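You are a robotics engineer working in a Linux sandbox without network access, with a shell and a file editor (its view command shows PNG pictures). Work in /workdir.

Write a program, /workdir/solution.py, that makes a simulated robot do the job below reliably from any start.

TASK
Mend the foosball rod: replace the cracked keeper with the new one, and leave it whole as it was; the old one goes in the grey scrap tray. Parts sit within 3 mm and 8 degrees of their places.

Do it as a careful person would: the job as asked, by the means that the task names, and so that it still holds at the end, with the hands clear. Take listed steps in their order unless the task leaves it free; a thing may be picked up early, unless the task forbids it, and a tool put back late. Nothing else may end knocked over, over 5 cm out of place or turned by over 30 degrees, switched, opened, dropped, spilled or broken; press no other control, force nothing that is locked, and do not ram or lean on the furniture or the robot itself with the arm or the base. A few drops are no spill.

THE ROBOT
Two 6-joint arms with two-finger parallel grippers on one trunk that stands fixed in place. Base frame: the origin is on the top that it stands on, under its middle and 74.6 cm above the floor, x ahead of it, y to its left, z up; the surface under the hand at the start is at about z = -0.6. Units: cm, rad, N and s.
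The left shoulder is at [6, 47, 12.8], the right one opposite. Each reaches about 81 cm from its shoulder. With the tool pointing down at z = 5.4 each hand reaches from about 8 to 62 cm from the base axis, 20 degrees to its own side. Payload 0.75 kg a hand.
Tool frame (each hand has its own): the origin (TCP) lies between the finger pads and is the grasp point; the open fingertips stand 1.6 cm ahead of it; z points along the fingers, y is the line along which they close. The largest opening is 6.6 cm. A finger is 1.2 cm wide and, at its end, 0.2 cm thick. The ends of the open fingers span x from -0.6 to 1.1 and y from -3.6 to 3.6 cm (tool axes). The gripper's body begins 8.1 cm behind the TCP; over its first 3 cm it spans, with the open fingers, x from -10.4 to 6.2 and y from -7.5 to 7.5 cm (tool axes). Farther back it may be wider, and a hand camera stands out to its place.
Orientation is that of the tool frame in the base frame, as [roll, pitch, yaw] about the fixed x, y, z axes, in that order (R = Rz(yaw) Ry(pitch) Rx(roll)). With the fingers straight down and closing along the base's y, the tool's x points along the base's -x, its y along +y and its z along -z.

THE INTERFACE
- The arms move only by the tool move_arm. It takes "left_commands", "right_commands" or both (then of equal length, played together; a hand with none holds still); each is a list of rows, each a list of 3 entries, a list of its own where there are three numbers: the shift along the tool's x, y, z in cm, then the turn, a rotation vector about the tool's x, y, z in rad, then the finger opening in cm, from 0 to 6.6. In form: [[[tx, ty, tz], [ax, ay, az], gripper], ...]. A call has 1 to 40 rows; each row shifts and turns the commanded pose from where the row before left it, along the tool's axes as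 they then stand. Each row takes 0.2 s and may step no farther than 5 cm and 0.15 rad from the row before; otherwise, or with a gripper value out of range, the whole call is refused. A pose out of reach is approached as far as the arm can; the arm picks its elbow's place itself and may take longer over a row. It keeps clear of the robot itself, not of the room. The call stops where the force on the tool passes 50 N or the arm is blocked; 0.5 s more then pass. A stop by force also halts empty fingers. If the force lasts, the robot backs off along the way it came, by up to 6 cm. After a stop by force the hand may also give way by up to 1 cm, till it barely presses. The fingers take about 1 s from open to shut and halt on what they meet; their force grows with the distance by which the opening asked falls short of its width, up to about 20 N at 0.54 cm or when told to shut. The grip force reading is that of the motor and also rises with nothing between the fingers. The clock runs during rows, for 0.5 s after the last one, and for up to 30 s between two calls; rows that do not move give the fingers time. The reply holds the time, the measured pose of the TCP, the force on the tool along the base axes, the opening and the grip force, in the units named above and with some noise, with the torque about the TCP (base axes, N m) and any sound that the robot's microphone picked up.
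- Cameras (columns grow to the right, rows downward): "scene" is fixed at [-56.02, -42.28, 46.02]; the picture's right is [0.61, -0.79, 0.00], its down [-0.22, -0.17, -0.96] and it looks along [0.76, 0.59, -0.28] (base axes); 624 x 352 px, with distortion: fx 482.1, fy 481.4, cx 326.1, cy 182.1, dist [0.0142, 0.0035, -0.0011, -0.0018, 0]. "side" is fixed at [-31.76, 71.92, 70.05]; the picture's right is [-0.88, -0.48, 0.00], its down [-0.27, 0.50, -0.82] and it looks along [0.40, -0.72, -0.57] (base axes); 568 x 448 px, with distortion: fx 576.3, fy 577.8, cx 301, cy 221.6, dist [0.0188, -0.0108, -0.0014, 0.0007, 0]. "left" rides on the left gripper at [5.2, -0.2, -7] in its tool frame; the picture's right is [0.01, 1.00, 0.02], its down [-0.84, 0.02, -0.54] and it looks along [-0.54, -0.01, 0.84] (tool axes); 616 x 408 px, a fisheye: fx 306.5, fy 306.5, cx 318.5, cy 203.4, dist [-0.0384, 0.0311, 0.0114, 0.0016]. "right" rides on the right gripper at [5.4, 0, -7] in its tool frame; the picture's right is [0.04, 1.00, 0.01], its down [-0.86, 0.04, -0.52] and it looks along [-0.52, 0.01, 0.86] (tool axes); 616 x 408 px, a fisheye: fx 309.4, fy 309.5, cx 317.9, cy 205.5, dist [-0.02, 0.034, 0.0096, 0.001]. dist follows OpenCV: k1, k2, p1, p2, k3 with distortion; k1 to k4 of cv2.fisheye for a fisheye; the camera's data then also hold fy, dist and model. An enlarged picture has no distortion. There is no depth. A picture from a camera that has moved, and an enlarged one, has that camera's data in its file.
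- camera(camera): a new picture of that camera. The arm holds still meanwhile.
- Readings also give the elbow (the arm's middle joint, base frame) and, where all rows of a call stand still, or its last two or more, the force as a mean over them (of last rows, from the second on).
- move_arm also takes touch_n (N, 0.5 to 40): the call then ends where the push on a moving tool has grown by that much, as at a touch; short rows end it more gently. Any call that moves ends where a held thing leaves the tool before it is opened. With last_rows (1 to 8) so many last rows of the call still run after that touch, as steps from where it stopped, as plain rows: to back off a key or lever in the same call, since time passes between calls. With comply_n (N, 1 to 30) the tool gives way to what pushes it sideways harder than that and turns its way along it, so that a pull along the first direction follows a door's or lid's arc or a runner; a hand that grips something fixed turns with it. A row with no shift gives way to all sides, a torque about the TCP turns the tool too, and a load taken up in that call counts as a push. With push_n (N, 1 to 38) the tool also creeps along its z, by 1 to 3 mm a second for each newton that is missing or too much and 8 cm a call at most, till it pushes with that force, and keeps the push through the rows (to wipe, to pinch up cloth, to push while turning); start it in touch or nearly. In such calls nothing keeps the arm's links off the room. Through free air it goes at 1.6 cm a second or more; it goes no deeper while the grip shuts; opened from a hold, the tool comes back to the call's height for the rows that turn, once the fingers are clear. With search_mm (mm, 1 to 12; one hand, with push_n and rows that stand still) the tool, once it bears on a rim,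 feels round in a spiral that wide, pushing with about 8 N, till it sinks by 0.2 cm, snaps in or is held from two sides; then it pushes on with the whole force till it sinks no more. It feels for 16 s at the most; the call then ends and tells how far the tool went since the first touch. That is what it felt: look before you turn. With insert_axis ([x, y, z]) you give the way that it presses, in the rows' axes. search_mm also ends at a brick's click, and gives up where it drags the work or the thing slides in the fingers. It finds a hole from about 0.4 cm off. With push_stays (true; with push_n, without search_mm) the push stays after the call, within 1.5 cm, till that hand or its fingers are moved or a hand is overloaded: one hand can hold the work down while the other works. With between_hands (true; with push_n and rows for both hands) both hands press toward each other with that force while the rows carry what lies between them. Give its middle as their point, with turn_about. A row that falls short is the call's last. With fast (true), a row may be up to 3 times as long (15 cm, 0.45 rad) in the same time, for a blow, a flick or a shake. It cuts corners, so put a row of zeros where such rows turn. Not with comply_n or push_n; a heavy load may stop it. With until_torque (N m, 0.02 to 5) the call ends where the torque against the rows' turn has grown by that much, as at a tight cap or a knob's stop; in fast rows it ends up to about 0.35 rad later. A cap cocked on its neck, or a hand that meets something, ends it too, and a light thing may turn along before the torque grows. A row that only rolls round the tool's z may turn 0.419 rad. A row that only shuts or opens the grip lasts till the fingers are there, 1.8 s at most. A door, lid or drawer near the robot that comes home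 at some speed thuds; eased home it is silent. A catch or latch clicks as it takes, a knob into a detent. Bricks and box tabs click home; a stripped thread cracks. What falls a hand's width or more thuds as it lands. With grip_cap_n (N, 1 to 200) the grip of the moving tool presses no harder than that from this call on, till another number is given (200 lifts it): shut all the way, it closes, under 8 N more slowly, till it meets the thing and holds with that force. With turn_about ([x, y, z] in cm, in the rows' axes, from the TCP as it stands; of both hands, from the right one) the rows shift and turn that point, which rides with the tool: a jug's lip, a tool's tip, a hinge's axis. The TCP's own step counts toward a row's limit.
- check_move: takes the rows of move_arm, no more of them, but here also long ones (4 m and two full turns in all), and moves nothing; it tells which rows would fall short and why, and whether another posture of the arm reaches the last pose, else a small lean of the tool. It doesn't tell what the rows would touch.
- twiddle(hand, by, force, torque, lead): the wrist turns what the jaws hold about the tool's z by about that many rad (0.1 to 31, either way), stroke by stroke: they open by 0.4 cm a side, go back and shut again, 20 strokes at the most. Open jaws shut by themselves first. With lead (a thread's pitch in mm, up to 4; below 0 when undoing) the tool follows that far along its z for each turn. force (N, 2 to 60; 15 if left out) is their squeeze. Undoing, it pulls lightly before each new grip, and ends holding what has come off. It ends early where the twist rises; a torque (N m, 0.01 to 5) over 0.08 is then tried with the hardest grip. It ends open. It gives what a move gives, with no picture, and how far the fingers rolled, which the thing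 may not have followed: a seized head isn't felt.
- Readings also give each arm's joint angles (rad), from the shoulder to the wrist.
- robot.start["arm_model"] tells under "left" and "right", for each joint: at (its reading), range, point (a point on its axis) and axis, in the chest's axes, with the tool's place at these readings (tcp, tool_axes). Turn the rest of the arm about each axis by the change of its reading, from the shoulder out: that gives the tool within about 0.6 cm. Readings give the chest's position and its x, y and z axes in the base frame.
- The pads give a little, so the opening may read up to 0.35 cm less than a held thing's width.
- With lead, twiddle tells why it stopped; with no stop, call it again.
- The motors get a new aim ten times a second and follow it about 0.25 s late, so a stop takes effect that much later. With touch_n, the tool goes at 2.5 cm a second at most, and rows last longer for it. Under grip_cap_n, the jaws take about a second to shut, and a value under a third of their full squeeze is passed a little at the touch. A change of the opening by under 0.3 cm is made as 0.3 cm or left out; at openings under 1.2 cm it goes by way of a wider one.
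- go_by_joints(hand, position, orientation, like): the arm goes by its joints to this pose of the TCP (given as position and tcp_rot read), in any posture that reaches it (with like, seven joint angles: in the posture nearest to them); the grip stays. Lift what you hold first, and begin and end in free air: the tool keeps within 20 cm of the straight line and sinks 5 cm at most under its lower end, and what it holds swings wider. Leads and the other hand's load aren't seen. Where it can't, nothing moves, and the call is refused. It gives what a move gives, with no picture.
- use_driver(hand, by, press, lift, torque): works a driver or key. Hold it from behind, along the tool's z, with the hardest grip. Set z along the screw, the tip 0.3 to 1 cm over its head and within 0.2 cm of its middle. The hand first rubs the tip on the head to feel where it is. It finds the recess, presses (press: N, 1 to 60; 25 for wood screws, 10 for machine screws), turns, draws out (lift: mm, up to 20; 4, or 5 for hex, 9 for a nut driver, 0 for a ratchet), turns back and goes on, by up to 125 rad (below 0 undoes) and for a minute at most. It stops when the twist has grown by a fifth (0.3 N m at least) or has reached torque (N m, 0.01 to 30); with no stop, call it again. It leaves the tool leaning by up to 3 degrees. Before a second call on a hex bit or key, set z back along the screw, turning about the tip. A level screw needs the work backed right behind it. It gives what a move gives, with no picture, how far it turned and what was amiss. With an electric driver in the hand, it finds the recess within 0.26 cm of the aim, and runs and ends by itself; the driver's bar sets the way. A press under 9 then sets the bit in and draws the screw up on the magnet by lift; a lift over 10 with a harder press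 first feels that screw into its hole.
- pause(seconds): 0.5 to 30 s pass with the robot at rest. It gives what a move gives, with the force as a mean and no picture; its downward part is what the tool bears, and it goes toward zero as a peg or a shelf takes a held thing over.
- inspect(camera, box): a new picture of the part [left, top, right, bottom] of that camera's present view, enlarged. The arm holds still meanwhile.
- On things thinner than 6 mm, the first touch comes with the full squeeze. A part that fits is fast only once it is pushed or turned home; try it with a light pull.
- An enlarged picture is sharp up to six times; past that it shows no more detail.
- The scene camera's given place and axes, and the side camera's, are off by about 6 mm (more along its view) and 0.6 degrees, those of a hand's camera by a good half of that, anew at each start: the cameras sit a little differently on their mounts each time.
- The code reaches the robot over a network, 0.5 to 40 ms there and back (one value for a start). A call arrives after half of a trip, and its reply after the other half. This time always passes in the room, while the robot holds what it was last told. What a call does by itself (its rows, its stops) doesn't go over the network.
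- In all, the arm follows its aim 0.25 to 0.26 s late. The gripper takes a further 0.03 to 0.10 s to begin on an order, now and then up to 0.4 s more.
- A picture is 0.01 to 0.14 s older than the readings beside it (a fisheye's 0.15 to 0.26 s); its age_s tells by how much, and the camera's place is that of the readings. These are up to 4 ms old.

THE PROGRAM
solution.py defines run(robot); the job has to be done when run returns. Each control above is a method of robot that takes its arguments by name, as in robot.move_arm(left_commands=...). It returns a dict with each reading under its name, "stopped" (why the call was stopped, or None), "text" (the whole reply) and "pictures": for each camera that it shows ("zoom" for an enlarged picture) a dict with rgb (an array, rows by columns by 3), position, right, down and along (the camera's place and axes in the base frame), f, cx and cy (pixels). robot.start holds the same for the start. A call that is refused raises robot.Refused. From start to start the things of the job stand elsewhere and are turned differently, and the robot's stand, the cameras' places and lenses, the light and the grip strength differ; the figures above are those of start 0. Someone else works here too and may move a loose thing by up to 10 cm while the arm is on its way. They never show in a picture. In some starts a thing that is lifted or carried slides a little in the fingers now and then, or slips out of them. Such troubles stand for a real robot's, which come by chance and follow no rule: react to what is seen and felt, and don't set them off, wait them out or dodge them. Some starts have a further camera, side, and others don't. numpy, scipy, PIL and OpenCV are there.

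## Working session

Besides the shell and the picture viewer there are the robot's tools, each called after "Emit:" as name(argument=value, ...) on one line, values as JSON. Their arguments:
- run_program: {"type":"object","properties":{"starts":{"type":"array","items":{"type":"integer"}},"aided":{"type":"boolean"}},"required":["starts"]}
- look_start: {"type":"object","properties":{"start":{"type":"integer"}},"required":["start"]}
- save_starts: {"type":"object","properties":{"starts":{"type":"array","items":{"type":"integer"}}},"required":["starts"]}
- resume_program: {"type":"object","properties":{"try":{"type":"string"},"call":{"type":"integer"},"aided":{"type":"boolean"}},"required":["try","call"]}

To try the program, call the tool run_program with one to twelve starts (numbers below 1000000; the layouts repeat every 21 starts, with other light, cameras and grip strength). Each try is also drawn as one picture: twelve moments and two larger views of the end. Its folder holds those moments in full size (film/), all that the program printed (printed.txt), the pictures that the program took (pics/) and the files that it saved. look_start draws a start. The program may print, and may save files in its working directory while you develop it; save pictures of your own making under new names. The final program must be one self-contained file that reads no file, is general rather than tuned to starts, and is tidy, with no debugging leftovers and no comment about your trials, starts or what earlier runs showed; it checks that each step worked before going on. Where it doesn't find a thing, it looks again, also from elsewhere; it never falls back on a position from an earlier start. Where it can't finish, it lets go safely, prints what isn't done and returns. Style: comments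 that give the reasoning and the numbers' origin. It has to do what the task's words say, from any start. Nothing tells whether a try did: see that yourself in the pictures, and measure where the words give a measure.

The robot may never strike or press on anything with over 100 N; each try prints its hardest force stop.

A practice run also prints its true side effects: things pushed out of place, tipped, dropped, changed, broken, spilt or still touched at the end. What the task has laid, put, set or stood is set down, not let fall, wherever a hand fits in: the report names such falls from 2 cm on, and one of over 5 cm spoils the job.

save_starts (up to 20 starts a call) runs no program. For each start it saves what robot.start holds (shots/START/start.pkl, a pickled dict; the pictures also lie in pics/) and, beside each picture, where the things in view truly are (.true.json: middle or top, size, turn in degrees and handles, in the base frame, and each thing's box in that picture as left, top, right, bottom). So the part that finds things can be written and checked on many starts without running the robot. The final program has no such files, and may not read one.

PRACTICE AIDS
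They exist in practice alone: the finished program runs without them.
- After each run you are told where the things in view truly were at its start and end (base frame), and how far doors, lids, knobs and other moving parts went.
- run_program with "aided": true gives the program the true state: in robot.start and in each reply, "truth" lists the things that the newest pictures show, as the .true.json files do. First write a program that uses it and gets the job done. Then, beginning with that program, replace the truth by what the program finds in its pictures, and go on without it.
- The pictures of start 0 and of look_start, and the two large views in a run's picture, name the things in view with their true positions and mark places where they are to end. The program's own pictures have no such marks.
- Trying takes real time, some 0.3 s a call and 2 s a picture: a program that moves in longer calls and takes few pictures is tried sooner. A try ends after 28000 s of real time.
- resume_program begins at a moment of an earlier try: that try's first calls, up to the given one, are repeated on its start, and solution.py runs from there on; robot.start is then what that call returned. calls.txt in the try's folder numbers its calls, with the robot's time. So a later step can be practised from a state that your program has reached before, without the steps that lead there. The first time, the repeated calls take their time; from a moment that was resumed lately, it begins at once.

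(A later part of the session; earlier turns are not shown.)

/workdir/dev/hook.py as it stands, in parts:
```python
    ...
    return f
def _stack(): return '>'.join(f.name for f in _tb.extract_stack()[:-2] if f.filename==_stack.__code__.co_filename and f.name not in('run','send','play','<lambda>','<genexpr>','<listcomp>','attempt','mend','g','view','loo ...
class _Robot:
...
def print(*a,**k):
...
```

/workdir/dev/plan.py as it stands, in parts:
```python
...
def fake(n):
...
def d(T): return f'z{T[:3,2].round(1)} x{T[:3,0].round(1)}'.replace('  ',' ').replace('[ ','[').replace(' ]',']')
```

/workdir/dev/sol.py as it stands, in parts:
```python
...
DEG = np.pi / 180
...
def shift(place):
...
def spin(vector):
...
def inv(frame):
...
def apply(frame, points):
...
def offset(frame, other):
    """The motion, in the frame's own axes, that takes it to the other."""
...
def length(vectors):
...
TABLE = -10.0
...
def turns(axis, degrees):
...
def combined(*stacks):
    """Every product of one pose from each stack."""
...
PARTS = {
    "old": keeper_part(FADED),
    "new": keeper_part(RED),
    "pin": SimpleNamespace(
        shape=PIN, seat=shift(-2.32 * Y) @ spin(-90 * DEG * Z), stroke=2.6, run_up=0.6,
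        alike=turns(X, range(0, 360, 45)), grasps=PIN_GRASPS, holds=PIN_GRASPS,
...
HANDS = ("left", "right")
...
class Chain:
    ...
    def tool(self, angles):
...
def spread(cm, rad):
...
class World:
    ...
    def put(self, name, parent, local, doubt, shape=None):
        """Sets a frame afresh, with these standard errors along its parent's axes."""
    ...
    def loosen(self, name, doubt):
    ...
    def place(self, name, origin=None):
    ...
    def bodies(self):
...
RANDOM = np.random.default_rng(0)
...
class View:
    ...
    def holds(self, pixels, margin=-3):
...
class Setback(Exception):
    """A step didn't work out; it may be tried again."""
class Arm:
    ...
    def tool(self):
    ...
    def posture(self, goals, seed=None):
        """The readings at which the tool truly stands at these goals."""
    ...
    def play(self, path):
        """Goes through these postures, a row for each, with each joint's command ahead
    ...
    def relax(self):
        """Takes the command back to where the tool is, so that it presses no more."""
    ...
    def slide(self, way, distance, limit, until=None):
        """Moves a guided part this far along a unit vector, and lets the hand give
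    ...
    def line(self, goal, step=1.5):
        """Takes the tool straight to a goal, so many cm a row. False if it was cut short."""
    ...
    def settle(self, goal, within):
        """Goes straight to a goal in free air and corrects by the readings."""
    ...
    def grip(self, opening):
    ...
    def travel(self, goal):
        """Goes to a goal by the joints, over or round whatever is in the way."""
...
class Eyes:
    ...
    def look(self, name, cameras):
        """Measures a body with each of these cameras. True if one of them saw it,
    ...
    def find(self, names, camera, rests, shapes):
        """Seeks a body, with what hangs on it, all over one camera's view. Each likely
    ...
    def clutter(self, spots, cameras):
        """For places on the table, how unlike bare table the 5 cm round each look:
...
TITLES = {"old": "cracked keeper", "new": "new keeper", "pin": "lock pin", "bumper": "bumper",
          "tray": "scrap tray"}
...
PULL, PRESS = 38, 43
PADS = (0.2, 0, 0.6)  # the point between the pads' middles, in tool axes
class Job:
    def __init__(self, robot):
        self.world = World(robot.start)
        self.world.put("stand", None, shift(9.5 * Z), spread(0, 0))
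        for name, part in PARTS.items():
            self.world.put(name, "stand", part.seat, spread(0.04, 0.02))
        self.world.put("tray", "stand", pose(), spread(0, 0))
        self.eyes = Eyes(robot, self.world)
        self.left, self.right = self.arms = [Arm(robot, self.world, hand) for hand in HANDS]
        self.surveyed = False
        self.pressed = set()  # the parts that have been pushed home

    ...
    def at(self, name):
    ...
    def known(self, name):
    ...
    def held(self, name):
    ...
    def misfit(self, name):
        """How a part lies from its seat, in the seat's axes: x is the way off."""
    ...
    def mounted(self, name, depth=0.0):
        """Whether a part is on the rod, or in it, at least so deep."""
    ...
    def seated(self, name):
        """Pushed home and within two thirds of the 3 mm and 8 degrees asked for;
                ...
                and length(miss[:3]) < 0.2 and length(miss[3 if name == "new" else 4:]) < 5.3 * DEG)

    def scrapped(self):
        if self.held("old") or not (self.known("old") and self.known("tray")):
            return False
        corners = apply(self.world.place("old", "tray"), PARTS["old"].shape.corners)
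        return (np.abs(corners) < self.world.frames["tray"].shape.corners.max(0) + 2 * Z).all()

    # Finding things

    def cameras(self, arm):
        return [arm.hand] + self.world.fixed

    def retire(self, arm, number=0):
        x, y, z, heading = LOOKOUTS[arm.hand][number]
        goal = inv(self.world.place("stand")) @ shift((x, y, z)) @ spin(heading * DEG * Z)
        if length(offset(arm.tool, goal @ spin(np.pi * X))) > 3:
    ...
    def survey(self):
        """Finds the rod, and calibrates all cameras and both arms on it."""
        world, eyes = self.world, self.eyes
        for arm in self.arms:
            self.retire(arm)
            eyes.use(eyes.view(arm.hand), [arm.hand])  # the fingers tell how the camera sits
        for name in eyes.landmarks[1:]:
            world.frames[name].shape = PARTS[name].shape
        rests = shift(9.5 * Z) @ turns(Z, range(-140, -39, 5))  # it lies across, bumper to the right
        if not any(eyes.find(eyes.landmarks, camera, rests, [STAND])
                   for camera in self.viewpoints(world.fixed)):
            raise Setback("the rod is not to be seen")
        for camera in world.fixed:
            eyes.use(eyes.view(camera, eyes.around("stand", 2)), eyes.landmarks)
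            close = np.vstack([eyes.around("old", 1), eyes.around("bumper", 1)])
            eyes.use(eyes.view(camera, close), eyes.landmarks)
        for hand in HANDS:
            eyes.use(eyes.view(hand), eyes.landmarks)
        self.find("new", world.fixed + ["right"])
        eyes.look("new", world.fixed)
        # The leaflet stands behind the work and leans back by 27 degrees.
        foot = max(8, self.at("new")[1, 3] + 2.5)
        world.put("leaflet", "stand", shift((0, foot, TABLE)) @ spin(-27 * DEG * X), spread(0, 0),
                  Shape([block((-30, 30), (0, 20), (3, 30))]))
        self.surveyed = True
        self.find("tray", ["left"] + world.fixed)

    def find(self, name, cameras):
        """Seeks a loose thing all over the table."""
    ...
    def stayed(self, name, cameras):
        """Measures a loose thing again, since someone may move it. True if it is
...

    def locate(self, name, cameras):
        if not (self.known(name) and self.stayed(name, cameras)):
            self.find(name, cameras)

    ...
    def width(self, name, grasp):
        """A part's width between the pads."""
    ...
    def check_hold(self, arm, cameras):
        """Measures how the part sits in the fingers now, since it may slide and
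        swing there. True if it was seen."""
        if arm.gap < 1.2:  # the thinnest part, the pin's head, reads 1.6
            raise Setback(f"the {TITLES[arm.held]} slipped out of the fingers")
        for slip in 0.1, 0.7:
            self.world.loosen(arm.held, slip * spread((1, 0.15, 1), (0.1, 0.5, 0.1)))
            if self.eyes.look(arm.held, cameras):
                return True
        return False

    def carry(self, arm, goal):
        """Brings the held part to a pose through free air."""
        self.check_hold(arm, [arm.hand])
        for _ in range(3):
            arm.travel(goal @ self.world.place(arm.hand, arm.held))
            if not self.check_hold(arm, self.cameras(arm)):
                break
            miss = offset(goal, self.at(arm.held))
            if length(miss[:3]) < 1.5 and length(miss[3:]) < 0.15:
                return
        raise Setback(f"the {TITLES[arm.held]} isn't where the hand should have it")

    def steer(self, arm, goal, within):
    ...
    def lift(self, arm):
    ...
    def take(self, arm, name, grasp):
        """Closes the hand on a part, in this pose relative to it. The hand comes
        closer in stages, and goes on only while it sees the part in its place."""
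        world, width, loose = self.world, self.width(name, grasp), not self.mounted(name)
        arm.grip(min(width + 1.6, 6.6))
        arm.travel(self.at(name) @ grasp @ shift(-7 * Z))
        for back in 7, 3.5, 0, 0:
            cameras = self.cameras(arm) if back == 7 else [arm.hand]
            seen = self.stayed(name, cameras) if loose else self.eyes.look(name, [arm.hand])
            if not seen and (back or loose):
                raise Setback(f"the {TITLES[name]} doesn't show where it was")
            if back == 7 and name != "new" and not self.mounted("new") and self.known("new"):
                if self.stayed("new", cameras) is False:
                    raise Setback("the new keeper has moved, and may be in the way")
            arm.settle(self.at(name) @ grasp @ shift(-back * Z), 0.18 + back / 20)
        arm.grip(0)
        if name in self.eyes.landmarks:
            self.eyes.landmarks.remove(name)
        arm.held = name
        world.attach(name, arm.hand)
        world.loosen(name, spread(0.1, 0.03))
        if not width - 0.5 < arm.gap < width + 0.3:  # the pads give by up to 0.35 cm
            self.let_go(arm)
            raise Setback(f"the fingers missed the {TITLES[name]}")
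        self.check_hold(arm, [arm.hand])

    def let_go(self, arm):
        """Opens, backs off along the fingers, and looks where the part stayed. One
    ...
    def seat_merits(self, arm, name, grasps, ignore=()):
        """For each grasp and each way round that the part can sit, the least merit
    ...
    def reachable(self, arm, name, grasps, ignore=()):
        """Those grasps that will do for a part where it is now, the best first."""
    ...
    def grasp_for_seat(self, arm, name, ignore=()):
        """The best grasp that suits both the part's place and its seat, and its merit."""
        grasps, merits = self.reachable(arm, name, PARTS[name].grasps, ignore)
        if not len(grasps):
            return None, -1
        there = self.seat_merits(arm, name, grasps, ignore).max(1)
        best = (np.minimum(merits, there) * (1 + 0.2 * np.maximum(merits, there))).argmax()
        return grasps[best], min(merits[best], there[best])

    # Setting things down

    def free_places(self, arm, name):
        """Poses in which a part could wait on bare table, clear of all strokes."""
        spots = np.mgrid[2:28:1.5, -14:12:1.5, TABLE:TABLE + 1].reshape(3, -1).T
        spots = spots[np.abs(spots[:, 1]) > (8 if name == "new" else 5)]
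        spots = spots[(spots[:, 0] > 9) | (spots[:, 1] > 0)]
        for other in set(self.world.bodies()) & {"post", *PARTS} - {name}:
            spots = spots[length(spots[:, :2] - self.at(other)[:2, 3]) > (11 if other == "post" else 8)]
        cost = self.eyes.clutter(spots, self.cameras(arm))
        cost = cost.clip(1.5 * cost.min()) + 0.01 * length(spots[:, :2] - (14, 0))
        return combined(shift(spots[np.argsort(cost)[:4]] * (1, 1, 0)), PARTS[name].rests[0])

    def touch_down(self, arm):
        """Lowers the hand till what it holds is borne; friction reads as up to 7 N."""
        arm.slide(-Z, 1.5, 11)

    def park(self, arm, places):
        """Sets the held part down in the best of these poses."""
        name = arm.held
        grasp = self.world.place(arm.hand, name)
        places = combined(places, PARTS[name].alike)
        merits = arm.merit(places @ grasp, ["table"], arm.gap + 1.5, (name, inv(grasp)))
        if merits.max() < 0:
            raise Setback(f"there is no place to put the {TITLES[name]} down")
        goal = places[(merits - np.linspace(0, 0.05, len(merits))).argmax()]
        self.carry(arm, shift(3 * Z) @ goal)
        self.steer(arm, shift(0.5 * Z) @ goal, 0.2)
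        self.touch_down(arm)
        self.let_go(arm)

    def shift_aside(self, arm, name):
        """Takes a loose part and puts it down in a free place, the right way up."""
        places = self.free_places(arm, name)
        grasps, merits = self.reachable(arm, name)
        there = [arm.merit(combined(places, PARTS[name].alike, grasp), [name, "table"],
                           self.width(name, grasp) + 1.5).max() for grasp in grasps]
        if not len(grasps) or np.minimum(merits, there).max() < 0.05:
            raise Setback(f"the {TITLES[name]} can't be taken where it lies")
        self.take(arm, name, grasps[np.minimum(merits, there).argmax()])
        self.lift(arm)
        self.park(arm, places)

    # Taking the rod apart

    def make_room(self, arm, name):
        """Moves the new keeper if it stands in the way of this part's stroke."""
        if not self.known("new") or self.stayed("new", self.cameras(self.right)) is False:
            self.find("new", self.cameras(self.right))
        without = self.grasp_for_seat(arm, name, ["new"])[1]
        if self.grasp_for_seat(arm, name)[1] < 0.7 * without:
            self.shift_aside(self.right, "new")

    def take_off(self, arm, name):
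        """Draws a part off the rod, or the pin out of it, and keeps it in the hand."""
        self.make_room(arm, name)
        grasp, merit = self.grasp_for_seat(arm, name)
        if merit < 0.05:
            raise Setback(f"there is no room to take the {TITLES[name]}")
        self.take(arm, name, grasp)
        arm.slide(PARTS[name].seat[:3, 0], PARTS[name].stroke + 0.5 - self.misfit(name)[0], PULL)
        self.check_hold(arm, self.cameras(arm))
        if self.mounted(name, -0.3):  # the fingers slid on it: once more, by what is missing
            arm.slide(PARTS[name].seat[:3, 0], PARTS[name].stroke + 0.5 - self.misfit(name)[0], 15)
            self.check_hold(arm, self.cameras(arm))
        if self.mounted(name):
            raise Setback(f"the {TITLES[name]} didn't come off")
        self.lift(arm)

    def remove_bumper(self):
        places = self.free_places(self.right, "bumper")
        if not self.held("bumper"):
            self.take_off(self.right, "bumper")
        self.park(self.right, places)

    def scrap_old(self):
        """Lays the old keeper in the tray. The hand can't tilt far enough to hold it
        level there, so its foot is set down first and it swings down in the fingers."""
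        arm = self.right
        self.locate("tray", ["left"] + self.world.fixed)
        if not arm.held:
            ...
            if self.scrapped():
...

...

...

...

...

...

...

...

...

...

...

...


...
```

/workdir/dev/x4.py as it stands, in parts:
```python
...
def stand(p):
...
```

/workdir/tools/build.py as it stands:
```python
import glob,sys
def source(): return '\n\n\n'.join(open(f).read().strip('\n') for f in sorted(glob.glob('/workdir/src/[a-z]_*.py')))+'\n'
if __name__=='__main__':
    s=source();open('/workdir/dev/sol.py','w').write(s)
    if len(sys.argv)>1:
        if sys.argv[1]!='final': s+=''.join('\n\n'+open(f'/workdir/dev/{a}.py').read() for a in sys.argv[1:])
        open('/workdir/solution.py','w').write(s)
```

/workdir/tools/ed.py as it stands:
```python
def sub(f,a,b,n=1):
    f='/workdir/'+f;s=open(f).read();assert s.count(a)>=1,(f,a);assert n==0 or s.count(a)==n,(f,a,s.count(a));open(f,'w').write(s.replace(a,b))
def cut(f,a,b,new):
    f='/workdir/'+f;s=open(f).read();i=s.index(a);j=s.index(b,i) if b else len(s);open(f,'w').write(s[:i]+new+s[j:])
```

```bash
cd /workdir && cat > dev/y1.py <<'EOF'
from plan import *
import time
for n in range(20):
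    job=fake(n)
    if not job: continue
    t=time.time();o=[]
    for k in 'pin','bumper': job.world.frames[k].shape=None
    arm,name=job.right,'old'
    g,m=job.grasp_for_seat(arm,name);g2,m2=job.grasp_for_seat(arm,name,['new'])
    o.append(f'{name[0]} {m:.2f}/{m2:.2f} '+(d(job.at(name)@g) if g is not None else ''))
    job.world.frames['old'].shape=None
    g,m=job.grasp_for_seat(arm,'new')
    print(n,job.at('new')[:2,3].round(1),*o,f'new {m:.2f}',d(g) if g is not None else '')
EOF
cd dev && OMP_NUM_THREADS=1 python3 y1.py
```

```text
0 [4.6 9. ] o 1.30/1.30 z[-0.2 -0. -1.] x[1. -0. -0.2] new 1.30 z[0.2 0. -1.] x[-1.  0. -0.2]
2 [19.9 -5.5] o 1.27/1.28 z[0. -0. -1.] x[1. 0. 0.] new 1.28 z[0.2 0. -1.] x[-1.  0. -0.2]
3 [13.4  5.1] o 0.44/1.29 z[-0. -0. -1.] x[1. 0. 0.] new 1.29 z[0.2 0. -1.] x[-1.  0. -0.2]
4 [6.2 3.5] o -1.87/1.29 z[0.2 0. -1.] x[-1.  0. -0.2] new 0.37 z[-0.6 -0. -0.8] x[0.8 0. -0.6]
5 [12.1  9.8] o 1.30/1.30 z[-0.2 -0. -1.] x[1. -0. -0.2] new 1.30 z[0.2 0. -1.] x[-1.  0. -0.2]
6 [8.7 8.6] o 1.29/1.29 z[-0.2 -0. -1.] x[1.  0. -0.2] new 1.29 z[-0.2 -0. -1.] x[1.  0. -0.2]
7 [20.7 -9.1] o 1.29/1.29 z[-0.2 -0. -1.] x[1.  0. -0.2] new 1.29 z[-0.2 -0. -1.] x[1.  0. -0.2]
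8 [20.9 -6.3] o 1.30/1.30 z[-0.2 -0. -1.] x[1. -0. -0.2] new 1.30 z[0.2 0. -1.] x[-1.  0. -0.2]
9 [-0.4 -9. ] o 1.29/1.29 z[-0.2 -0. -1.] x[1.  0. -0.2] new 1.28 z[0. 0. -1.] x[-1. 0. 0.]
10 [18.9  1.1] o -0.22/1.32 z[-0.6 -0. -0.8] x[0.8 -0. -0.6] new 1.32 z[-0.2 -0. -1.] x[1.  0. -0.2]
12 [17.2  6.9] o 1.30/1.30 z[-0.2 -0. -1.] x[1. -0. -0.2] new 1.30 z[-0.2 -0. -1.] x[1.  0. -0.2]
13 [1.3 9.5] o 1.30/1.30 z[-0.2 -0. -1.] x[1. -0. -0.2] new 1.29 z[0. -0. -1.] x[1. 0. 0.]
14 [11.7  5.8] o 0.90/1.29 z[-0. -0. -1.] x[1. 0. 0.] new 1.29 z[-0.2 -0. -1.] x[1.  0. -0.2]
15 [10.1  8.3] o 1.29/1.29 z[-0.2 -0. -1.] x[1.  0. -0.2] new 1.29 z[0.2 0. -1.] x[-1.  0. -0.2]
16 [19.6 -5.9] o 1.30/1.31 z[-0. -0. -1.] x[1. -0. 0.] new 1.31 z[0.2 0. -1.] x[-1.  0. -0.2]
17 [-2.6  9.2] o 1.30/1.30 z[-0.2 -0. -1.] x[1.  0. -0.2] new 1.28 z[0.2 0. -1.] x[-1.  0. -0.2]
18 [0.4 7.1] o 1.29/1.29 z[-0.2 -0. -1.] x[1. -0. -0.2] new 1.26 z[0. 0. -1.] x[-1. 0. 0.]
19 [15.3 -5.1] o 0.52/1.31 z[-0. -0. -1.] x[1. 0. 0.] new 1.31 z[-0.2 -0. -1.] x[1.  0. -0.2]
```

```bash
cd /workdir && cat > /tmp/e3.py <<'EOF'
import sys;sys.path.insert(0,'/workdir/tools')
from ed import *
f='src/g_job.py'
cut(f,'    # Setting things down',None,'''    # Setting things down

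    def free_places(self, arm, name):
        """Poses in which a part could wait on bare table, clear of all strokes."""
        spots = np.mgrid[2:28:1.5, -14:12:1.5, TABLE:TABLE + 1].reshape(3, -1).T
        spots = spots[np.abs(spots[:, 1]) > (8 if name == "new" else 5)]
        spots = spots[(spots[:, 0] > 9) | (spots[:, 1] > 0)]
        spots = spots[apply(self.world.place("stand"), spots)[:, 0] > 2]  # off the table's edge
        for other in set(self.world.bodies()) & {"post", *PARTS} - {name}:
            apart = length(spots[:, :2] - self.at(other)[:2, 3])
            spots = spots[apart > (11 if other == "post" else 8)]
        cost = self.eyes.clutter(spots, self.cameras(arm))
        cost = cost.clip(1.5 * cost.min()) + 0.01 * length(spots[:, :2] - (14, 0))
        return combined(shift(spots[np.argsort(cost)[:4]] * (1, 1, 0)), PARTS[name].rests[0])

    def set_down(self, arm, distance=1.4):
        """Lowers the hand till what it holds is borne; friction reads as up to 7 N."""
        arm.slide(-Z, distance, 9)
        self.let_go(arm)

    def park(self, arm, places):
        """Sets the held part down in the best of these poses, turning it little."""
        name = arm.held
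        grasp = self.world.place(arm.hand, name)
        places = shift(0.4 * Z) @ combined(places, PARTS[name].alike)
        merits = arm.merit(places @ grasp, (), arm.gap + 1.5, (name, inv(grasp)))
        if merits.max() < 0:
            raise Setback(f"there is no place to put the {TITLES[name]} down")
        turn = length(offset(self.at(name), places)[:, 3:])
        goal = places[(merits * (np.linspace(1, 0.95, len(merits)) - 0.1 * turn)).argmax()]
        self.carry(arm, shift(2.5 * Z) @ goal)
        self.steer(arm, goal, 0.2)
        self.set_down(arm)

    def shift_aside(self, arm, name):
        """Takes a loose part and puts it down in a free place, the right way up."""
        places = self.free_places(arm, name)
        grasps, merits = self.reachable(arm, name, PARTS[name].holds)
        there = [arm.merit(shift(0.4 * Z) @ combined(places, PARTS[name].alike, grasp), [name],
                           self.width(name, grasp) + 1.5).max() for grasp in grasps]
        if not len(grasps) or np.minimum(merits, there).max() < 0.02:
            raise Setback(f"the {TITLES[name]} can't be taken where it lies")
        self.take(arm, name, grasps[np.minimum(merits, there).argmax()])
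        self.lift(arm)
        self.park(arm, places)

    # Taking the rod apart

    def make_room(self, arm, name):
        """Moves the new keeper if it stands in the way of this part's stroke."""
        if not self.known("new") or self.stayed("new", self.cameras(self.right)) is False:
            self.find("new", self.cameras(self.right))
        merit = self.grasp_for_seat(arm, name)[1]
        if merit < 0.4 and max(merit, 0) < 0.7 * self.grasp_for_seat(arm, name, ["new"])[1]:
            self.shift_aside(self.right, "new")
            self.retire(self.right)

    def take_off(self, arm, name):
        """Draws a part off the rod, or the pin out of it, and keeps it in the hand."""
        self.make_room(arm, name)
        part, (grasp, merit) = PARTS[name], self.grasp_for_seat(arm, name)
        if merit < 0:
            raise Setback(f"there is no room to take the {TITLES[name]}")
        self.take(arm, name, grasp)
        for limit in PULL, 15:  # a second, light pull makes up for what the fingers slid
            arm.slide(part.seat[:3, 0], part.stroke + 0.5 - self.misfit(name)[0], limit)
            self.check_hold(arm, self.cameras(arm))
            if not self.mounted(name, -0.2):
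                return self.lift(arm)
        raise Setback(f"the {TITLES[name]} didn't come off")

    def put_by(self, arm, name):
        places = self.free_places(arm, name)
        if not arm.held:
            self.take_off(arm, name)
        self.park(arm, places)

    def scrap(self, arm, name):
        """Lays a keeper in the tray. The hand can't tilt far enough to hold it level
        there, so its foot is set down first and it swings down in the fingers."""
        self.locate("tray", ["left"] + self.world.fixed)
        if not arm.held:
            self.locate(name, [*HANDS] + self.world.fixed)
            if self.scrapped(name):
                return
            grasps = self.reachable(arm, name, PARTS[name].holds)[0]
            if not len(grasps):
                raise Setback(f"the {TITLES[name]} can't be taken where it lies")
            self.take(arm, name, grasps[0])
            self.lift(arm)
        for _ in range(4):
            arc, tools = self.plan_laying(arm)
            miss = offset(shift(5 * Z) @ arc[0], self.at(name))
            if length(miss[:3]) < 3 and length(miss[3:]) < 0.5:
                break
            self.carry(arm, shift(5 * Z) @ arc[0])
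            self.locate("tray", ["left"] + self.cameras(arm))
        else:
            raise Setback("the tray doesn't stay in its place")
        arm.settle(shift(4 * Z) @ tools[0], 0.4)
        arm.settle(tools[0], 0.3)
        arm.play(arm.posture(tools, arm.angles))
        self.world.frames[name].local = inv(tools[-1]) @ arc[-1]
        self.set_down(arm)

    def plan_laying(self, arm):
        """The poses of the keeper, and of the tool, as it swings down about its foot,
        which stays just over the tray's floor."""
        grasp, tray = self.world.place(arm.hand, arm.held), self.at("tray")
        tray = shift((*tray[:2, 3], TABLE)) @ spin(np.arctan2(tray[1, 0], tray[0, 0]) * Z)
        by_faces = abs(grasp[1, 1]) > 0.7
        flat = (shift((2.1, 0, 0.4 + (1.8 if by_faces else 1.4))) @ spin(90 * DEG * Y)
                @ spin((0 if by_faces else 90) * DEG * Z))
        foot, plans = np.array([-6.55, 0, 0.9]), []
        for turn, askew, alike, swing in itertools.product(
                (0, 180), range(-20, 21, 10), PARTS[arm.held].alike, range(0, 61, 15)):
            arc = shift(foot) @ turns(Y, np.linspace(-swing, 0, 13)) @ shift(-foot) @ flat @ alike
            arc = tray @ spin((turn + askew) * DEG * Z) @ arc
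            pads = apply(arc @ grasp, PADS)[:, 0]
            plans.append((1 - 0.004 * (swing + abs(askew)), arc,
                          shift(pads - pads[0]) @ arc[0] @ grasp))
        ease, arcs, tools = map(np.array, zip(*plans))
        merits = ease * arm.merit(tools[:, [0, -1]], (), arm.gap + 1.5).min(1)
        if merits.max() < 0:
            raise Setback("there is no room to lay the keeper in the tray")
        return arcs[merits.argmax()], tools[merits.argmax()]

    # Putting it together

    def fetch(self, arm, name):
        """Picks a part up so that it can go to its seat, after turning it if need be."""
        self.locate(name, self.cameras(arm))
        grasp, merit = self.grasp_for_seat(arm, name)
        if merit < 0.05:
            self.shift_aside(arm, name)
            raise Setback(f"the {TITLES[name]} had to be turned first")
        self.take(arm, name, grasp)
        self.lift(arm)

    def thread(self, arm, name):
        """Lines the held part up in front of its stroke, and slides it 1.2 cm in."""
        part, way = PARTS[name], PARTS[name].seat[:3, 0]
        merits = self.seat_merits(arm, name, [self.world.place(arm.hand, name)])[0]
        if merits.max() < -0.5:
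            self.park(arm, self.free_places(arm, name))
            raise Setback(f"the {TITLES[name]} needs a better grip")
        mouth = shift(part.stroke * way) @ part.seat @ part.alike[merits.argmax()]
        self.carry(arm, shift(part.run_up * way + 3 * Z) @ mouth)
        for attempt in range(4):
            # The tapers catch 2 mm of error. After two misses the aim is varied by 1.5.
            aim = shift(np.cross(way, RANDOM.normal(0, 0.15 * (attempt > 1), 3))) @ mouth
            self.steer(arm, shift(part.run_up * way) @ aim, 0.2)
            # Steps all in one direction, each corrected by a look: no joint has to
            # turn round through its slack just before the mouth.
            for gap in np.arange(part.run_up - 0.3, -0.4, -0.3):
                self.check_hold(arm, self.cameras(arm) if 0.2 < gap < 0.7 else [arm.hand])
                arm.line(shift(gap * way) @ aim @ self.world.place(arm.hand, name))
            arm.slide(-way, self.misfit(name)[0] - part.stroke + 1.2, 22)
            self.check_hold(arm, [arm.hand])
            if self.mounted(name, 0.9):
                return
            arm.slide(way, part.stroke + 0.5 - self.misfit(name)[0], 22)
            self.check_hold(arm, self.cameras(arm))
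        raise Setback(f"the {TITLES[name]} doesn't go in")

    def press(self, arm, name, distance):
        """Pushes toward the seat until the part snaps in, or the keeper meets the collar."""
        arm.slide(-PARTS[name].seat[:3, 0], distance, 25 if name == "new" else PRESS, "snap")
        if name == "new" or "snap" in arm.heard:
            self.pressed.add(name)

    def press_with_tips(self, arm, name):
        """Presses on the end of the pin or the bumper with shut fingers, which can't slip."""
        part, way = PARTS[name], PARTS[name].seat[:3, 0]
        tips = shift((part.shape.corners[:, 0].max() + 0.9) * X)  # their edge stays 3 mm off
        poses = grasps(tips @ turns(X, range(0, 360, 20)), 1.2)
        merits = arm.merit(self.at(name) @ poses[:, None] @ shift(np.outer((0, -4), Z)), (), 0)
        best = poses[(merits.min(1).clip(max=0.5) * (1.5 - poses[:, 0, 2])).argmax()]
        arm.travel(self.at(name) @ best @ shift(-4 * Z))
        self.eyes.look(name, [arm.hand])
        arm.grip(0)
        arm.settle(self.at(name) @ best, 0.15)
        self.press(arm, name, self.misfit(name)[0] + 1)
        arm.line(arm.tool @ shift(-5 * Z))
        arm.grip(4)
        self.world.put(name, "stand", part.seat @ spin(self.misfit(name)[3] * X),
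                       spread(0.1 + 0.4 * np.abs(way), 0.05), part.shape)
        if self.eyes.look(name, self.cameras(arm)):
            self.pressed.add(name)  # with the full force; whether it is home is now seen

    def put_on(self, arm, name):
        if name != "new" and self.mounted(name) and not arm.held:
            self.press_with_tips(arm, name)
        else:
            if self.mounted(name) and not arm.held:
                self.take(arm, name, self.grasp_for_seat(arm, name)[0])
            else:
                if not arm.held:
                    self.fetch(arm, name)
                self.thread(arm, name)
            self.press(arm, name, self.misfit(name)[0] + 0.4)
            self.check_hold(arm, [arm.hand])
            self.let_go(arm)
        if not self.seated(name):
            raise Setback(f"the {TITLES[name]} isn't home")
        if name not in self.eyes.landmarks:
            self.eyes.landmarks.append(name)

    def check(self):
        """With the hands clear, measures every part afresh against the stand."""
        for arm in self.arms:
            self.retire(arm)
        self.eyes.landmarks = ["stand"]
        for name in filter(self.known, PARTS):
            if self.remeasure(name, spread(1, 0.3), [*HANDS] + self.world.fixed) is False:
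                self.world.frames[name].shape = None
        self.locate("tray", ["left"] + self.world.fixed)

    # When something goes wrong

    def recover(self, arm):
        """Takes a hand out of the work. What is on the rod or has slipped is let go."""
        arm.relax()
        if arm.held and (arm.gap < 1.2 or self.mounted(arm.held, 0.9)):
            self.let_go(arm)
        elif arm.held and self.mounted(arm.held):
            arm.slide(PARTS[arm.held].seat[:3, 0], 1.5, PULL)
        elif not arm.held and arm.tool[2, 3] < 6:
            arm.line(arm.tool @ shift(-6 * Z))
        # Perhaps a picture has misled the arm's calibration, so it is trusted less.
        self.world.loosen(arm.hand + " arm", spread(0.006, 0.01))
        if not arm.held:
            self.retire(arm)

    def attempt(self, action, *arguments):
        try:
            action(*arguments)
            return True
        except (Setback, self.eyes.robot.Refused) as trouble:
            print(f"Setback: {trouble}.")
            return False

    def unload(self, arm):
        """Frees a hand that has no further use for what it holds."""
        def park():
            self.park(arm, self.free_places(arm, arm.held))
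        for _ in range(2):
            if arm.held and not self.attempt(park):
                self.attempt(self.recover, arm)
        if arm.held:
            self.attempt(self.set_down, arm, arm.tool[2, 3] - TABLE)

    def achieve(self, aim, action, arm, name):
        """Tries one step, with the other hand out of the way, until its aim is met."""
        other = self.left if arm is self.right else self.right
        for _ in range(6):
            if aim(name):
                break
            if not (self.attempt(self.retire, other) and self.attempt(action, arm, name)):
                self.attempt(self.recover, arm)
        return aim(name)

    def mend(self):
        left, right = self.arms
        if not (any(self.attempt(self.survey) for _ in range(3))
                and self.achieve(self.aside, self.put_by, right, "bumper")
                and self.achieve(self.off, self.take_off, left, "pin")
                and self.achieve(self.off, self.take_off, right, "old")):
            return
        for _ in range(2):  # what the check finds amiss gets a second round
            if not self.achieve(self.scrapped, self.scrap, right, "old"):
                self.unload(right)  # the rod can be mended all the same
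            for arm, name in (right, "new"), (left, "pin"), (right, "bumper"):
                if not self.achieve(self.seated, self.put_on, arm, name):
                    return
            if self.attempt(self.check) and not self.undone():
                return

    def undone(self):
        return ([] if self.scrapped("old") else ["the cracked keeper isn't in the scrap tray"]) + [
            f"the {TITLES[name]} isn't home on the rod"
            for name in ("new", "pin", "bumper") if not self.seated(name)]


def run(robot):
    job = Job(robot)
    job.mend()
    for arm in job.arms:
        job.unload(arm)
        job.attempt(job.retire, arm)
    print(f"Not done: {'; '.join(job.undone())}." if job.undone() else "The rod is mended.")
''')
cut(f,'    def scrapped(','    # Finding things','''    def off(self, name):
        return not self.mounted(name)

    def aside(self, name):
        return self.off(name) and not self.held(name)

    def scrapped(self, name):
        if self.held(name) or not (self.known(name) and self.known("tray")):
            return False
        corners = apply(self.world.place(name, "tray"), PARTS[name].shape.corners)
        return (np.abs(corners) < self.world.frames["tray"].shape.corners.max(0) + 2 * Z).all()

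''')
sub(f,'        self.surveyed = False\n','')
sub(f,'        self.surveyed = True\n','')
sub(f,'self.pressed = set()  #','self.pressed = {"pin", "bumper"}  #')
sub(f,'        arm.held = name\n','        arm.held = name\n        self.pressed.discard(name)\n')
cut(f,'        for slip in 0.1, 0.7:','    def carry(','''        return self.remeasure(arm.held, spread((1, 0.15, 1), (0.1, 0.5, 0.1)), cameras)

''')
sub(f,'    def locate(self','''    def remeasure(self, name, doubt, cameras):
        """Looks for a part close to where it was, and failing that farther round."""
        for share in 0.1, 0.7:
            self.world.loosen(name, share * doubt)
            seen = self.eyes.look(name, cameras)
            if seen:
                break
        return seen

    def locate(self''')
sub(f,'''        if not len(grasps):
            return None, -1
        there''','''        if not len(grasps):
            return None, -1
        there''')
sub('dev/hook.py',"'attempt','mend',","'attempt','mend','achieve',")
EOF
python3 /tmp/e3.py && python3 tools/build.py hook && python3 -m pyflakes dev/sol.py
```

```text
python3.13: No module named pyflakes
```

Emit:
run_program(starts=[12,4,20])

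```text
start 12: the program ran to its end; ended at 340 s after 327 calls; force stops 0; side effects: fb pin is still touched; picture: runs/014_start12/film.png
truly, at the start (base frame, cm): new keeper middle [11.9, -20.7, 5.7], turned -77.0 degrees; yellow lock pin middle [8.4, -2.2, 9.2], turned -104.0 degrees; black end bumper middle [6.2, -14.6, 9.2], turned 76.0 degrees; cracked keeper middle [9.4, -2.4, 7.1], turned -104.0 degrees; grey scrap tray top [0.2, 17.8, -0.4], turned -97.0 degrees; leaflet middle [36.4, -11.6, 12.5], turned -111.0 degrees; figure holder middle [-0.3, -12.1, 0.9], turned 64.0 degrees; grey scrap tray middle [0.2, 17.8, 1.1], turned -97.0 degrees
truly, at the end (base frame, cm): new keeper middle [9.4, -2.4, 7.1], turned -104.0 degrees; yellow lock pin middle [4.9, -2.5, 5.5], turned 75.0 degrees; black end bumper middle [8.4, -29.3, 0.8], turned 126.0 degrees; cracked keeper middle [14.3, -11.9, 5.7], turned -104.0 degrees; grey scrap tray top [0.2, 17.8, -0.4], turned -97.0 degrees; leaflet middle [36.4, -11.6, 12.5], turned -111.0 degrees; figure holder middle [-0.3, -12.1, 0.9], turned 64.0 degrees; grey scrap tray middle [0.2, 17.8, 1.1], turned -97.0 degrees
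Setback: there is no room to lay the keeper in the tray.
Setback: there is no room to lay the keeper in the tray.
Setback: there is no room to lay the keeper in the tray.
Setback: there is no room to lay the keeper in the tray.
Setback: there is no room to lay the keeper in the tray.
Setback: there is no room to lay the keeper in the tray.
Setback: the hand was stopped.
Setback: the hand was stopped.
Setback: the hand was stopped.
Setback: the hand was stopped.
Setback: the hand was stopped.
Setback: the hand was stopped.
Setback: there is no place to put the lock pin down.
Setback: there is no place to put the lock pin down.
Not done: the cracked keeper isn't in the scrap tray; the lock pin isn't home on the rod; the bumper isn't home on the rod.

start 4: the program ran to its end; ended at 689 s after 525 calls; force stops 0; side effects: none; picture: runs/014_start4/film.png
truly, at the start (base frame, cm): new keeper middle [23.7, -7.5, 5.9], turned -54.0 degrees; yellow lock pin middle [19.6, -1.0, 9.4], turned -94.0 degrees; black end bumper middle [19.7, -13.6, 9.4], turned 86.0 degrees; cracked keeper middle [20.6, -1.1, 7.3], turned -94.0 degrees; grey scrap tray top [9.0, 17.2, -0.2], turned -95.0 degrees; leaflet middle [41.2, 8.8, 12.6], turned -95.0 degrees; figure holder middle [13.2, -11.0, 1.1], turned -53.0 degrees; grey scrap tray middle [9.0, 17.2, 1.2], turned -95.0 degrees
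truly, at the end (base frame, cm): new keeper middle [20.6, -1.1, 7.3], turned 86.0 degrees; yellow lock pin middle [19.6, -1.0, 9.3], turned -94.0 degrees; black end bumper middle [19.7, -13.6, 9.4], turned 176.0 degrees; cracked keeper middle [9.1, 17.2, 1.6], turned -94.0 degrees; grey scrap tray top [9.1, 18.5, -0.2], turned -94.0 degrees; figure holder middle [13.2, -11.0, 1.1], turned -53.0 degrees; grey scrap tray middle [9.1, 18.5, 1.2], turned -94.0 degrees; leaflet middle [41.2, 8.8, 12.6], turned -95.0 degrees
Setback: the new keeper isn't home.
Setback: the lock pin isn't home.
The rod is mended.

start 20: the program ran to its end; ended at 448 s after 379 calls; force stops 0; side effects: none; picture: runs/014_start20/film.png
truly, at the start (base frame, cm): 
truly, at the end (base frame, cm): 
Setback: a place is out of reach.
The rod is mended.
```

View /workdir/runs/014_start20/film.png

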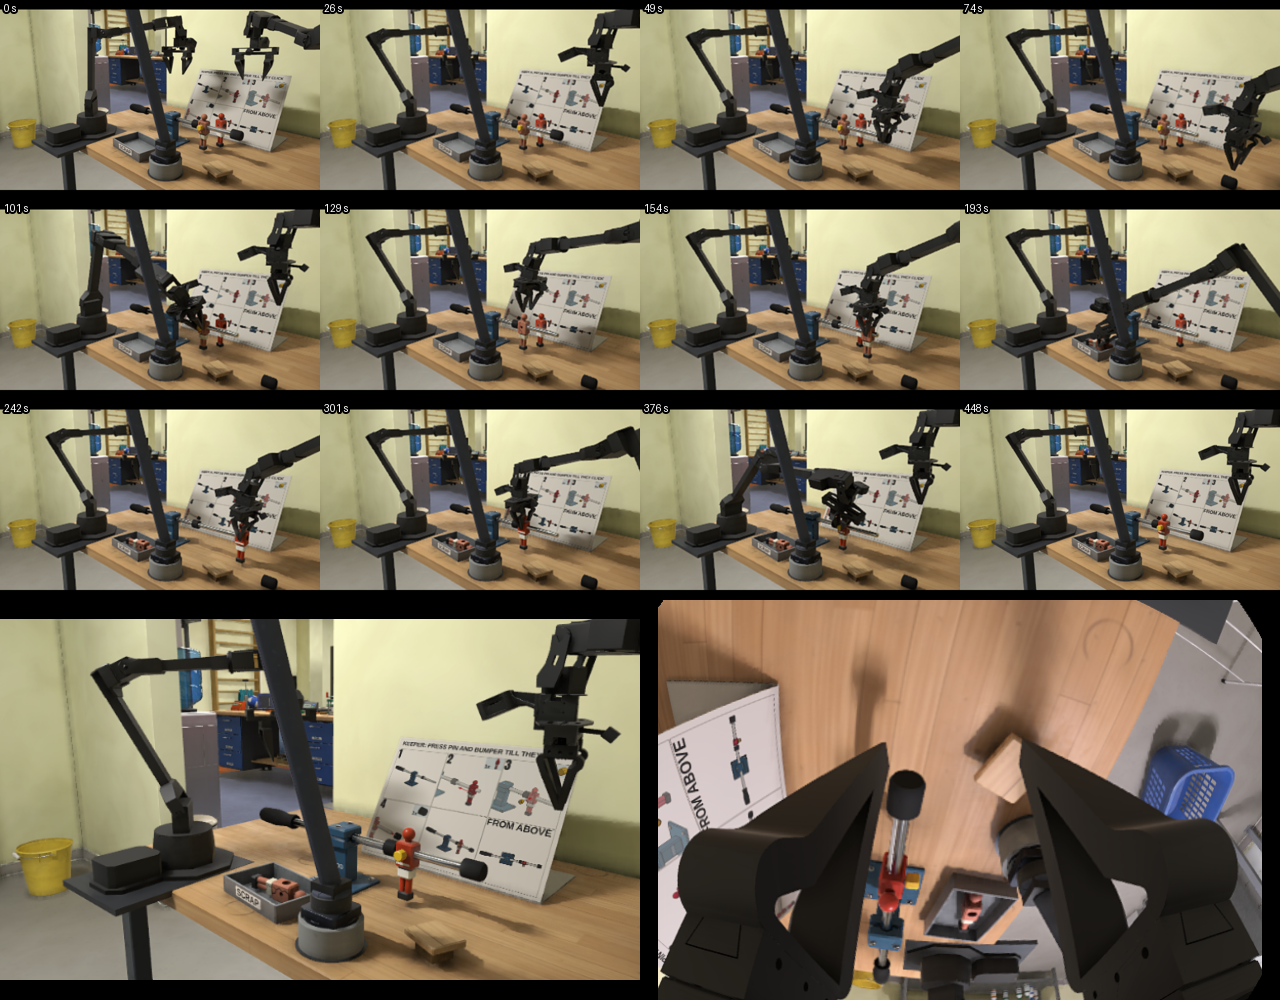

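```bash
cd /workdir && grep '!!' runs/014_start12/log.txt | head -8; grep '!!' runs/014_start4/log.txt runs/014_start20/log.txt
```

```text
!! 153 Setback: there is no room to lay the keeper in the tray.
!! 157 Setback: there is no room to lay the keeper in the tray.
!! 161 Setback: there is no room to lay the keeper in the tray.
!! 165 Setback: there is no room to lay the keeper in the tray.
!! 169 Setback: there is no room to lay the keeper in the tray.
!! 173 Setback: there is no room to lay the keeper in the tray.
!! 262 Setback: the hand was stopped.
!! 269 Setback: the hand was stopped.
runs/014_start4/log.txt:!! 322 Setback: the new keeper isn't home.
runs/014_start4/log.txt:!! 412 Setback: the lock pin isn't home.
runs/014_start4/log.txt:!! 525 The rod is mended.
runs/014_start20/log.txt:!! 302 Setback: a place is out of reach.
runs/014_start20/log.txt:!! 379 The rod is mended.
```

```bash
cd /workdir && cat tools/pics.py; grep -n "pic" runs/014_start4/log.txt | grep -v "pic right\|pic left" | awk '{print $1,$3,$4}' | sed 's/^[0-9]*://' | tr '\n' ';' | cut -c1-2500; cat shots/4/pics/000_side.true.json 2>/dev/null | head -c 1500
```

```text
import sys,cv2,glob,numpy as np,os;sys.path.insert(0,'/workdir/dev')
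from show import sheet
if os.path.exists('/workdir/pics/m.png'): os.remove('/workdir/pics/m.png')
S=int(sys.argv[2]);t=[];D=f'/workdir/runs/{sys.argv[1]}'
calls=[l.split()[0] for l in open(D+'/calls.txt') if l.split()[3:4] in(['inspect'],['camera'])];files=sorted([f for f in glob.glob(D+'/pics/*.png') if '/000_' not in f],key=lambda f:int(os.path.basename(f).split('_')[0]))
for n in sys.argv[3:]:
    im=cv2.imread(files[calls.index(n)]);k=S/max(im.shape);im=cv2.resize(im,None,fx=k,fy=k,interpolation=cv2.INTER_AREA)
    o=np.zeros((S,S,3),np.uint8);o[:im.shape[0],:im.shape[1]]=im[:S,:S];cv2.putText(o,n,(2,12),0,.45,(0,255,255),1);t.append(o)
sheet(t,min(len(t),1240//S))
5 scene survey>find;6 scene survey>find;7 scene survey>find;8 scene survey>find;9 scene survey>find;10 scene survey>find;11 scene survey;12 scene survey;13 side survey;14 side survey;17 scene survey>find>find;18 scene survey>find>find;19 scene survey>find>find;20 scene survey>find>find;21 scene survey>find>find;22 scene survey>find>find;23 scene survey;24 side survey;32 scene put_by>free_places>clutter;33 side put_by>free_places>clutter;35 scene put_by>take_off>make_room>stayed;36 side put_by>take_off>make_room>stayed;41 scene put_by>take_off>take>stayed;42 side put_by>take_off>take>stayed;60 scene put_by>take_off>check_hold>remeasure;61 side put_by>take_off>check_hold>remeasure;66 scene put_by>park>carry>check_hold>remeasure;67 side put_by>park>carry>check_hold>remeasure;76 scene put_by>park>set_down>let_go;77 side put_by>park>set_down>let_go;80 scene take_off>make_room>stayed;81 side take_off>make_room>stayed;86 scene take_off>take>stayed;87 side take_off>take>stayed;108 scene take_off>check_hold>remeasure;109 side take_off>check_hold>remeasure;114 scene take_off>make_room>stayed;115 side take_off>make_room>stayed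;117 scene take_off>make_room>shift_aside>free_places>clutter;118 side take_off>make_room>shift_aside>free_places>clutter;122 scene take_off>make_room>shift_aside>take>stayed;123 side take_off>make_room>shift_aside>take>stayed;135 scene take_off>make_room>shift_aside>park>carry>check_hold>remeasure;136 side take_off>make_room>shift_aside>park>carry>check_hold>remeasure;144 scene take_off>make_room>shift_aside>park>set_down>let_go;145 side take_off>make_room>shift_aside>park>set_down>let_go;151 scene take_off>take>stayed;152 side take_off>take>stayed;184 scene take_off>check_hold>remeasure;185 side take_off>check_hold>remeasure;188 scene scrap>locate>stayed;189 side scrap>locate>stayed;193 scene scrap>carry>check_hold>remeasure;194 side scrap>carry>check_hold>remeasure;197 scene scrap>locate>stayed;198 side scrap>locate>stayed;208 scene scrap>set_down>let_go;209 side scrap>set_down>let_go;211 scene put_on>fetch>locate>stayed;212 side put_on>fetch>locate>stayed;219 scene put_on>fetch>locate>find>find;220 scene put_on>fetch>locate>find>find;221 scene put_on>fetch>locate>find>find;222 scene put_on>fetch>locate>find>find;223 scene put_on>fetch>locate>find>find;224 scene put_on>fetch>locate>find>find;225 side put_on>fetch>locate>find>find;226 side put_on>fetch>locate>find>find;227 side put_on>fetch>locate>find>find;228 side put_on>fetch>locate>find>fi
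{"time_s": 0.0, "things": [{"name": "new keeper", "centre": [23.7, -7.5, 5.9], "size": [3.6, 2.8, 13.1], "yaw": -54.0, "tilt": 0, "foot_top_z": [-0.6, 12.5], "box": [356, 275, 371, 311]}, {"name": "yellow lock pin", "centre": [19.6, -1.0, 9.4], "size": [1.9, 1.9, 4.3], "yaw": -94.0, "tilt": 90, "foot_top_z": [8.4, 10.3], "box": [327, 277, 336, 285]}, {"name": "black end bumper", "centre": [19.7, -13.6, 9.4], "size": [3.2, 3.2, 3.4], "yaw": 86.0, "tilt": 90, "foot_top_z": [7.8, 11.0], "box": [362, 298, 380, 314]}, {"name": "cracked keeper", "centre": [20.6, -1.1, 7.3], "size": [3.6, 2.8, 13.1], "yaw": -94.0, "tilt": 0, "foot_top_z": [0.7, 13.8], "box": [331, 264, 346, 301]}, {"name": "grey scrap tray", "top": [9.0, 17.2, -0.2], "size": [16.3, 11.6], "yaw": -95.0}, {"name": "leaflet", "centre": [41.2, 8.8, 12.6], "size": [42.0, 19.3, 26.5], "yaw": -95.0, "tilt": 0, "foot_top_z": [-0.6, 25.9], "box": [291, 141, 425, 303]}, {"name": "figure holder", "centre": [13.2, -11.0, 1.1], "size": [7.0, 6.0, 3.4], "yaw": -53.0, "tilt": 0, "foot_top_z": [-0.6, 2.8], "box": [330, 323, 358, 348]}, {"name": "grey scrap tray", "centre": [9.0, 17.2, 1.2], "size": [17.6, 12.9, 3.6], "yaw": -95.0, "tilt": 0, "foot_top_z": [-0.6, 3.0], "box": [225, 248, 298, 316]}]}
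```

```bash
cd /workdir && python3 tools/pics.py 014_start4 400 12 14 23 24 144 145 && echo ok
```

```text
ok
```

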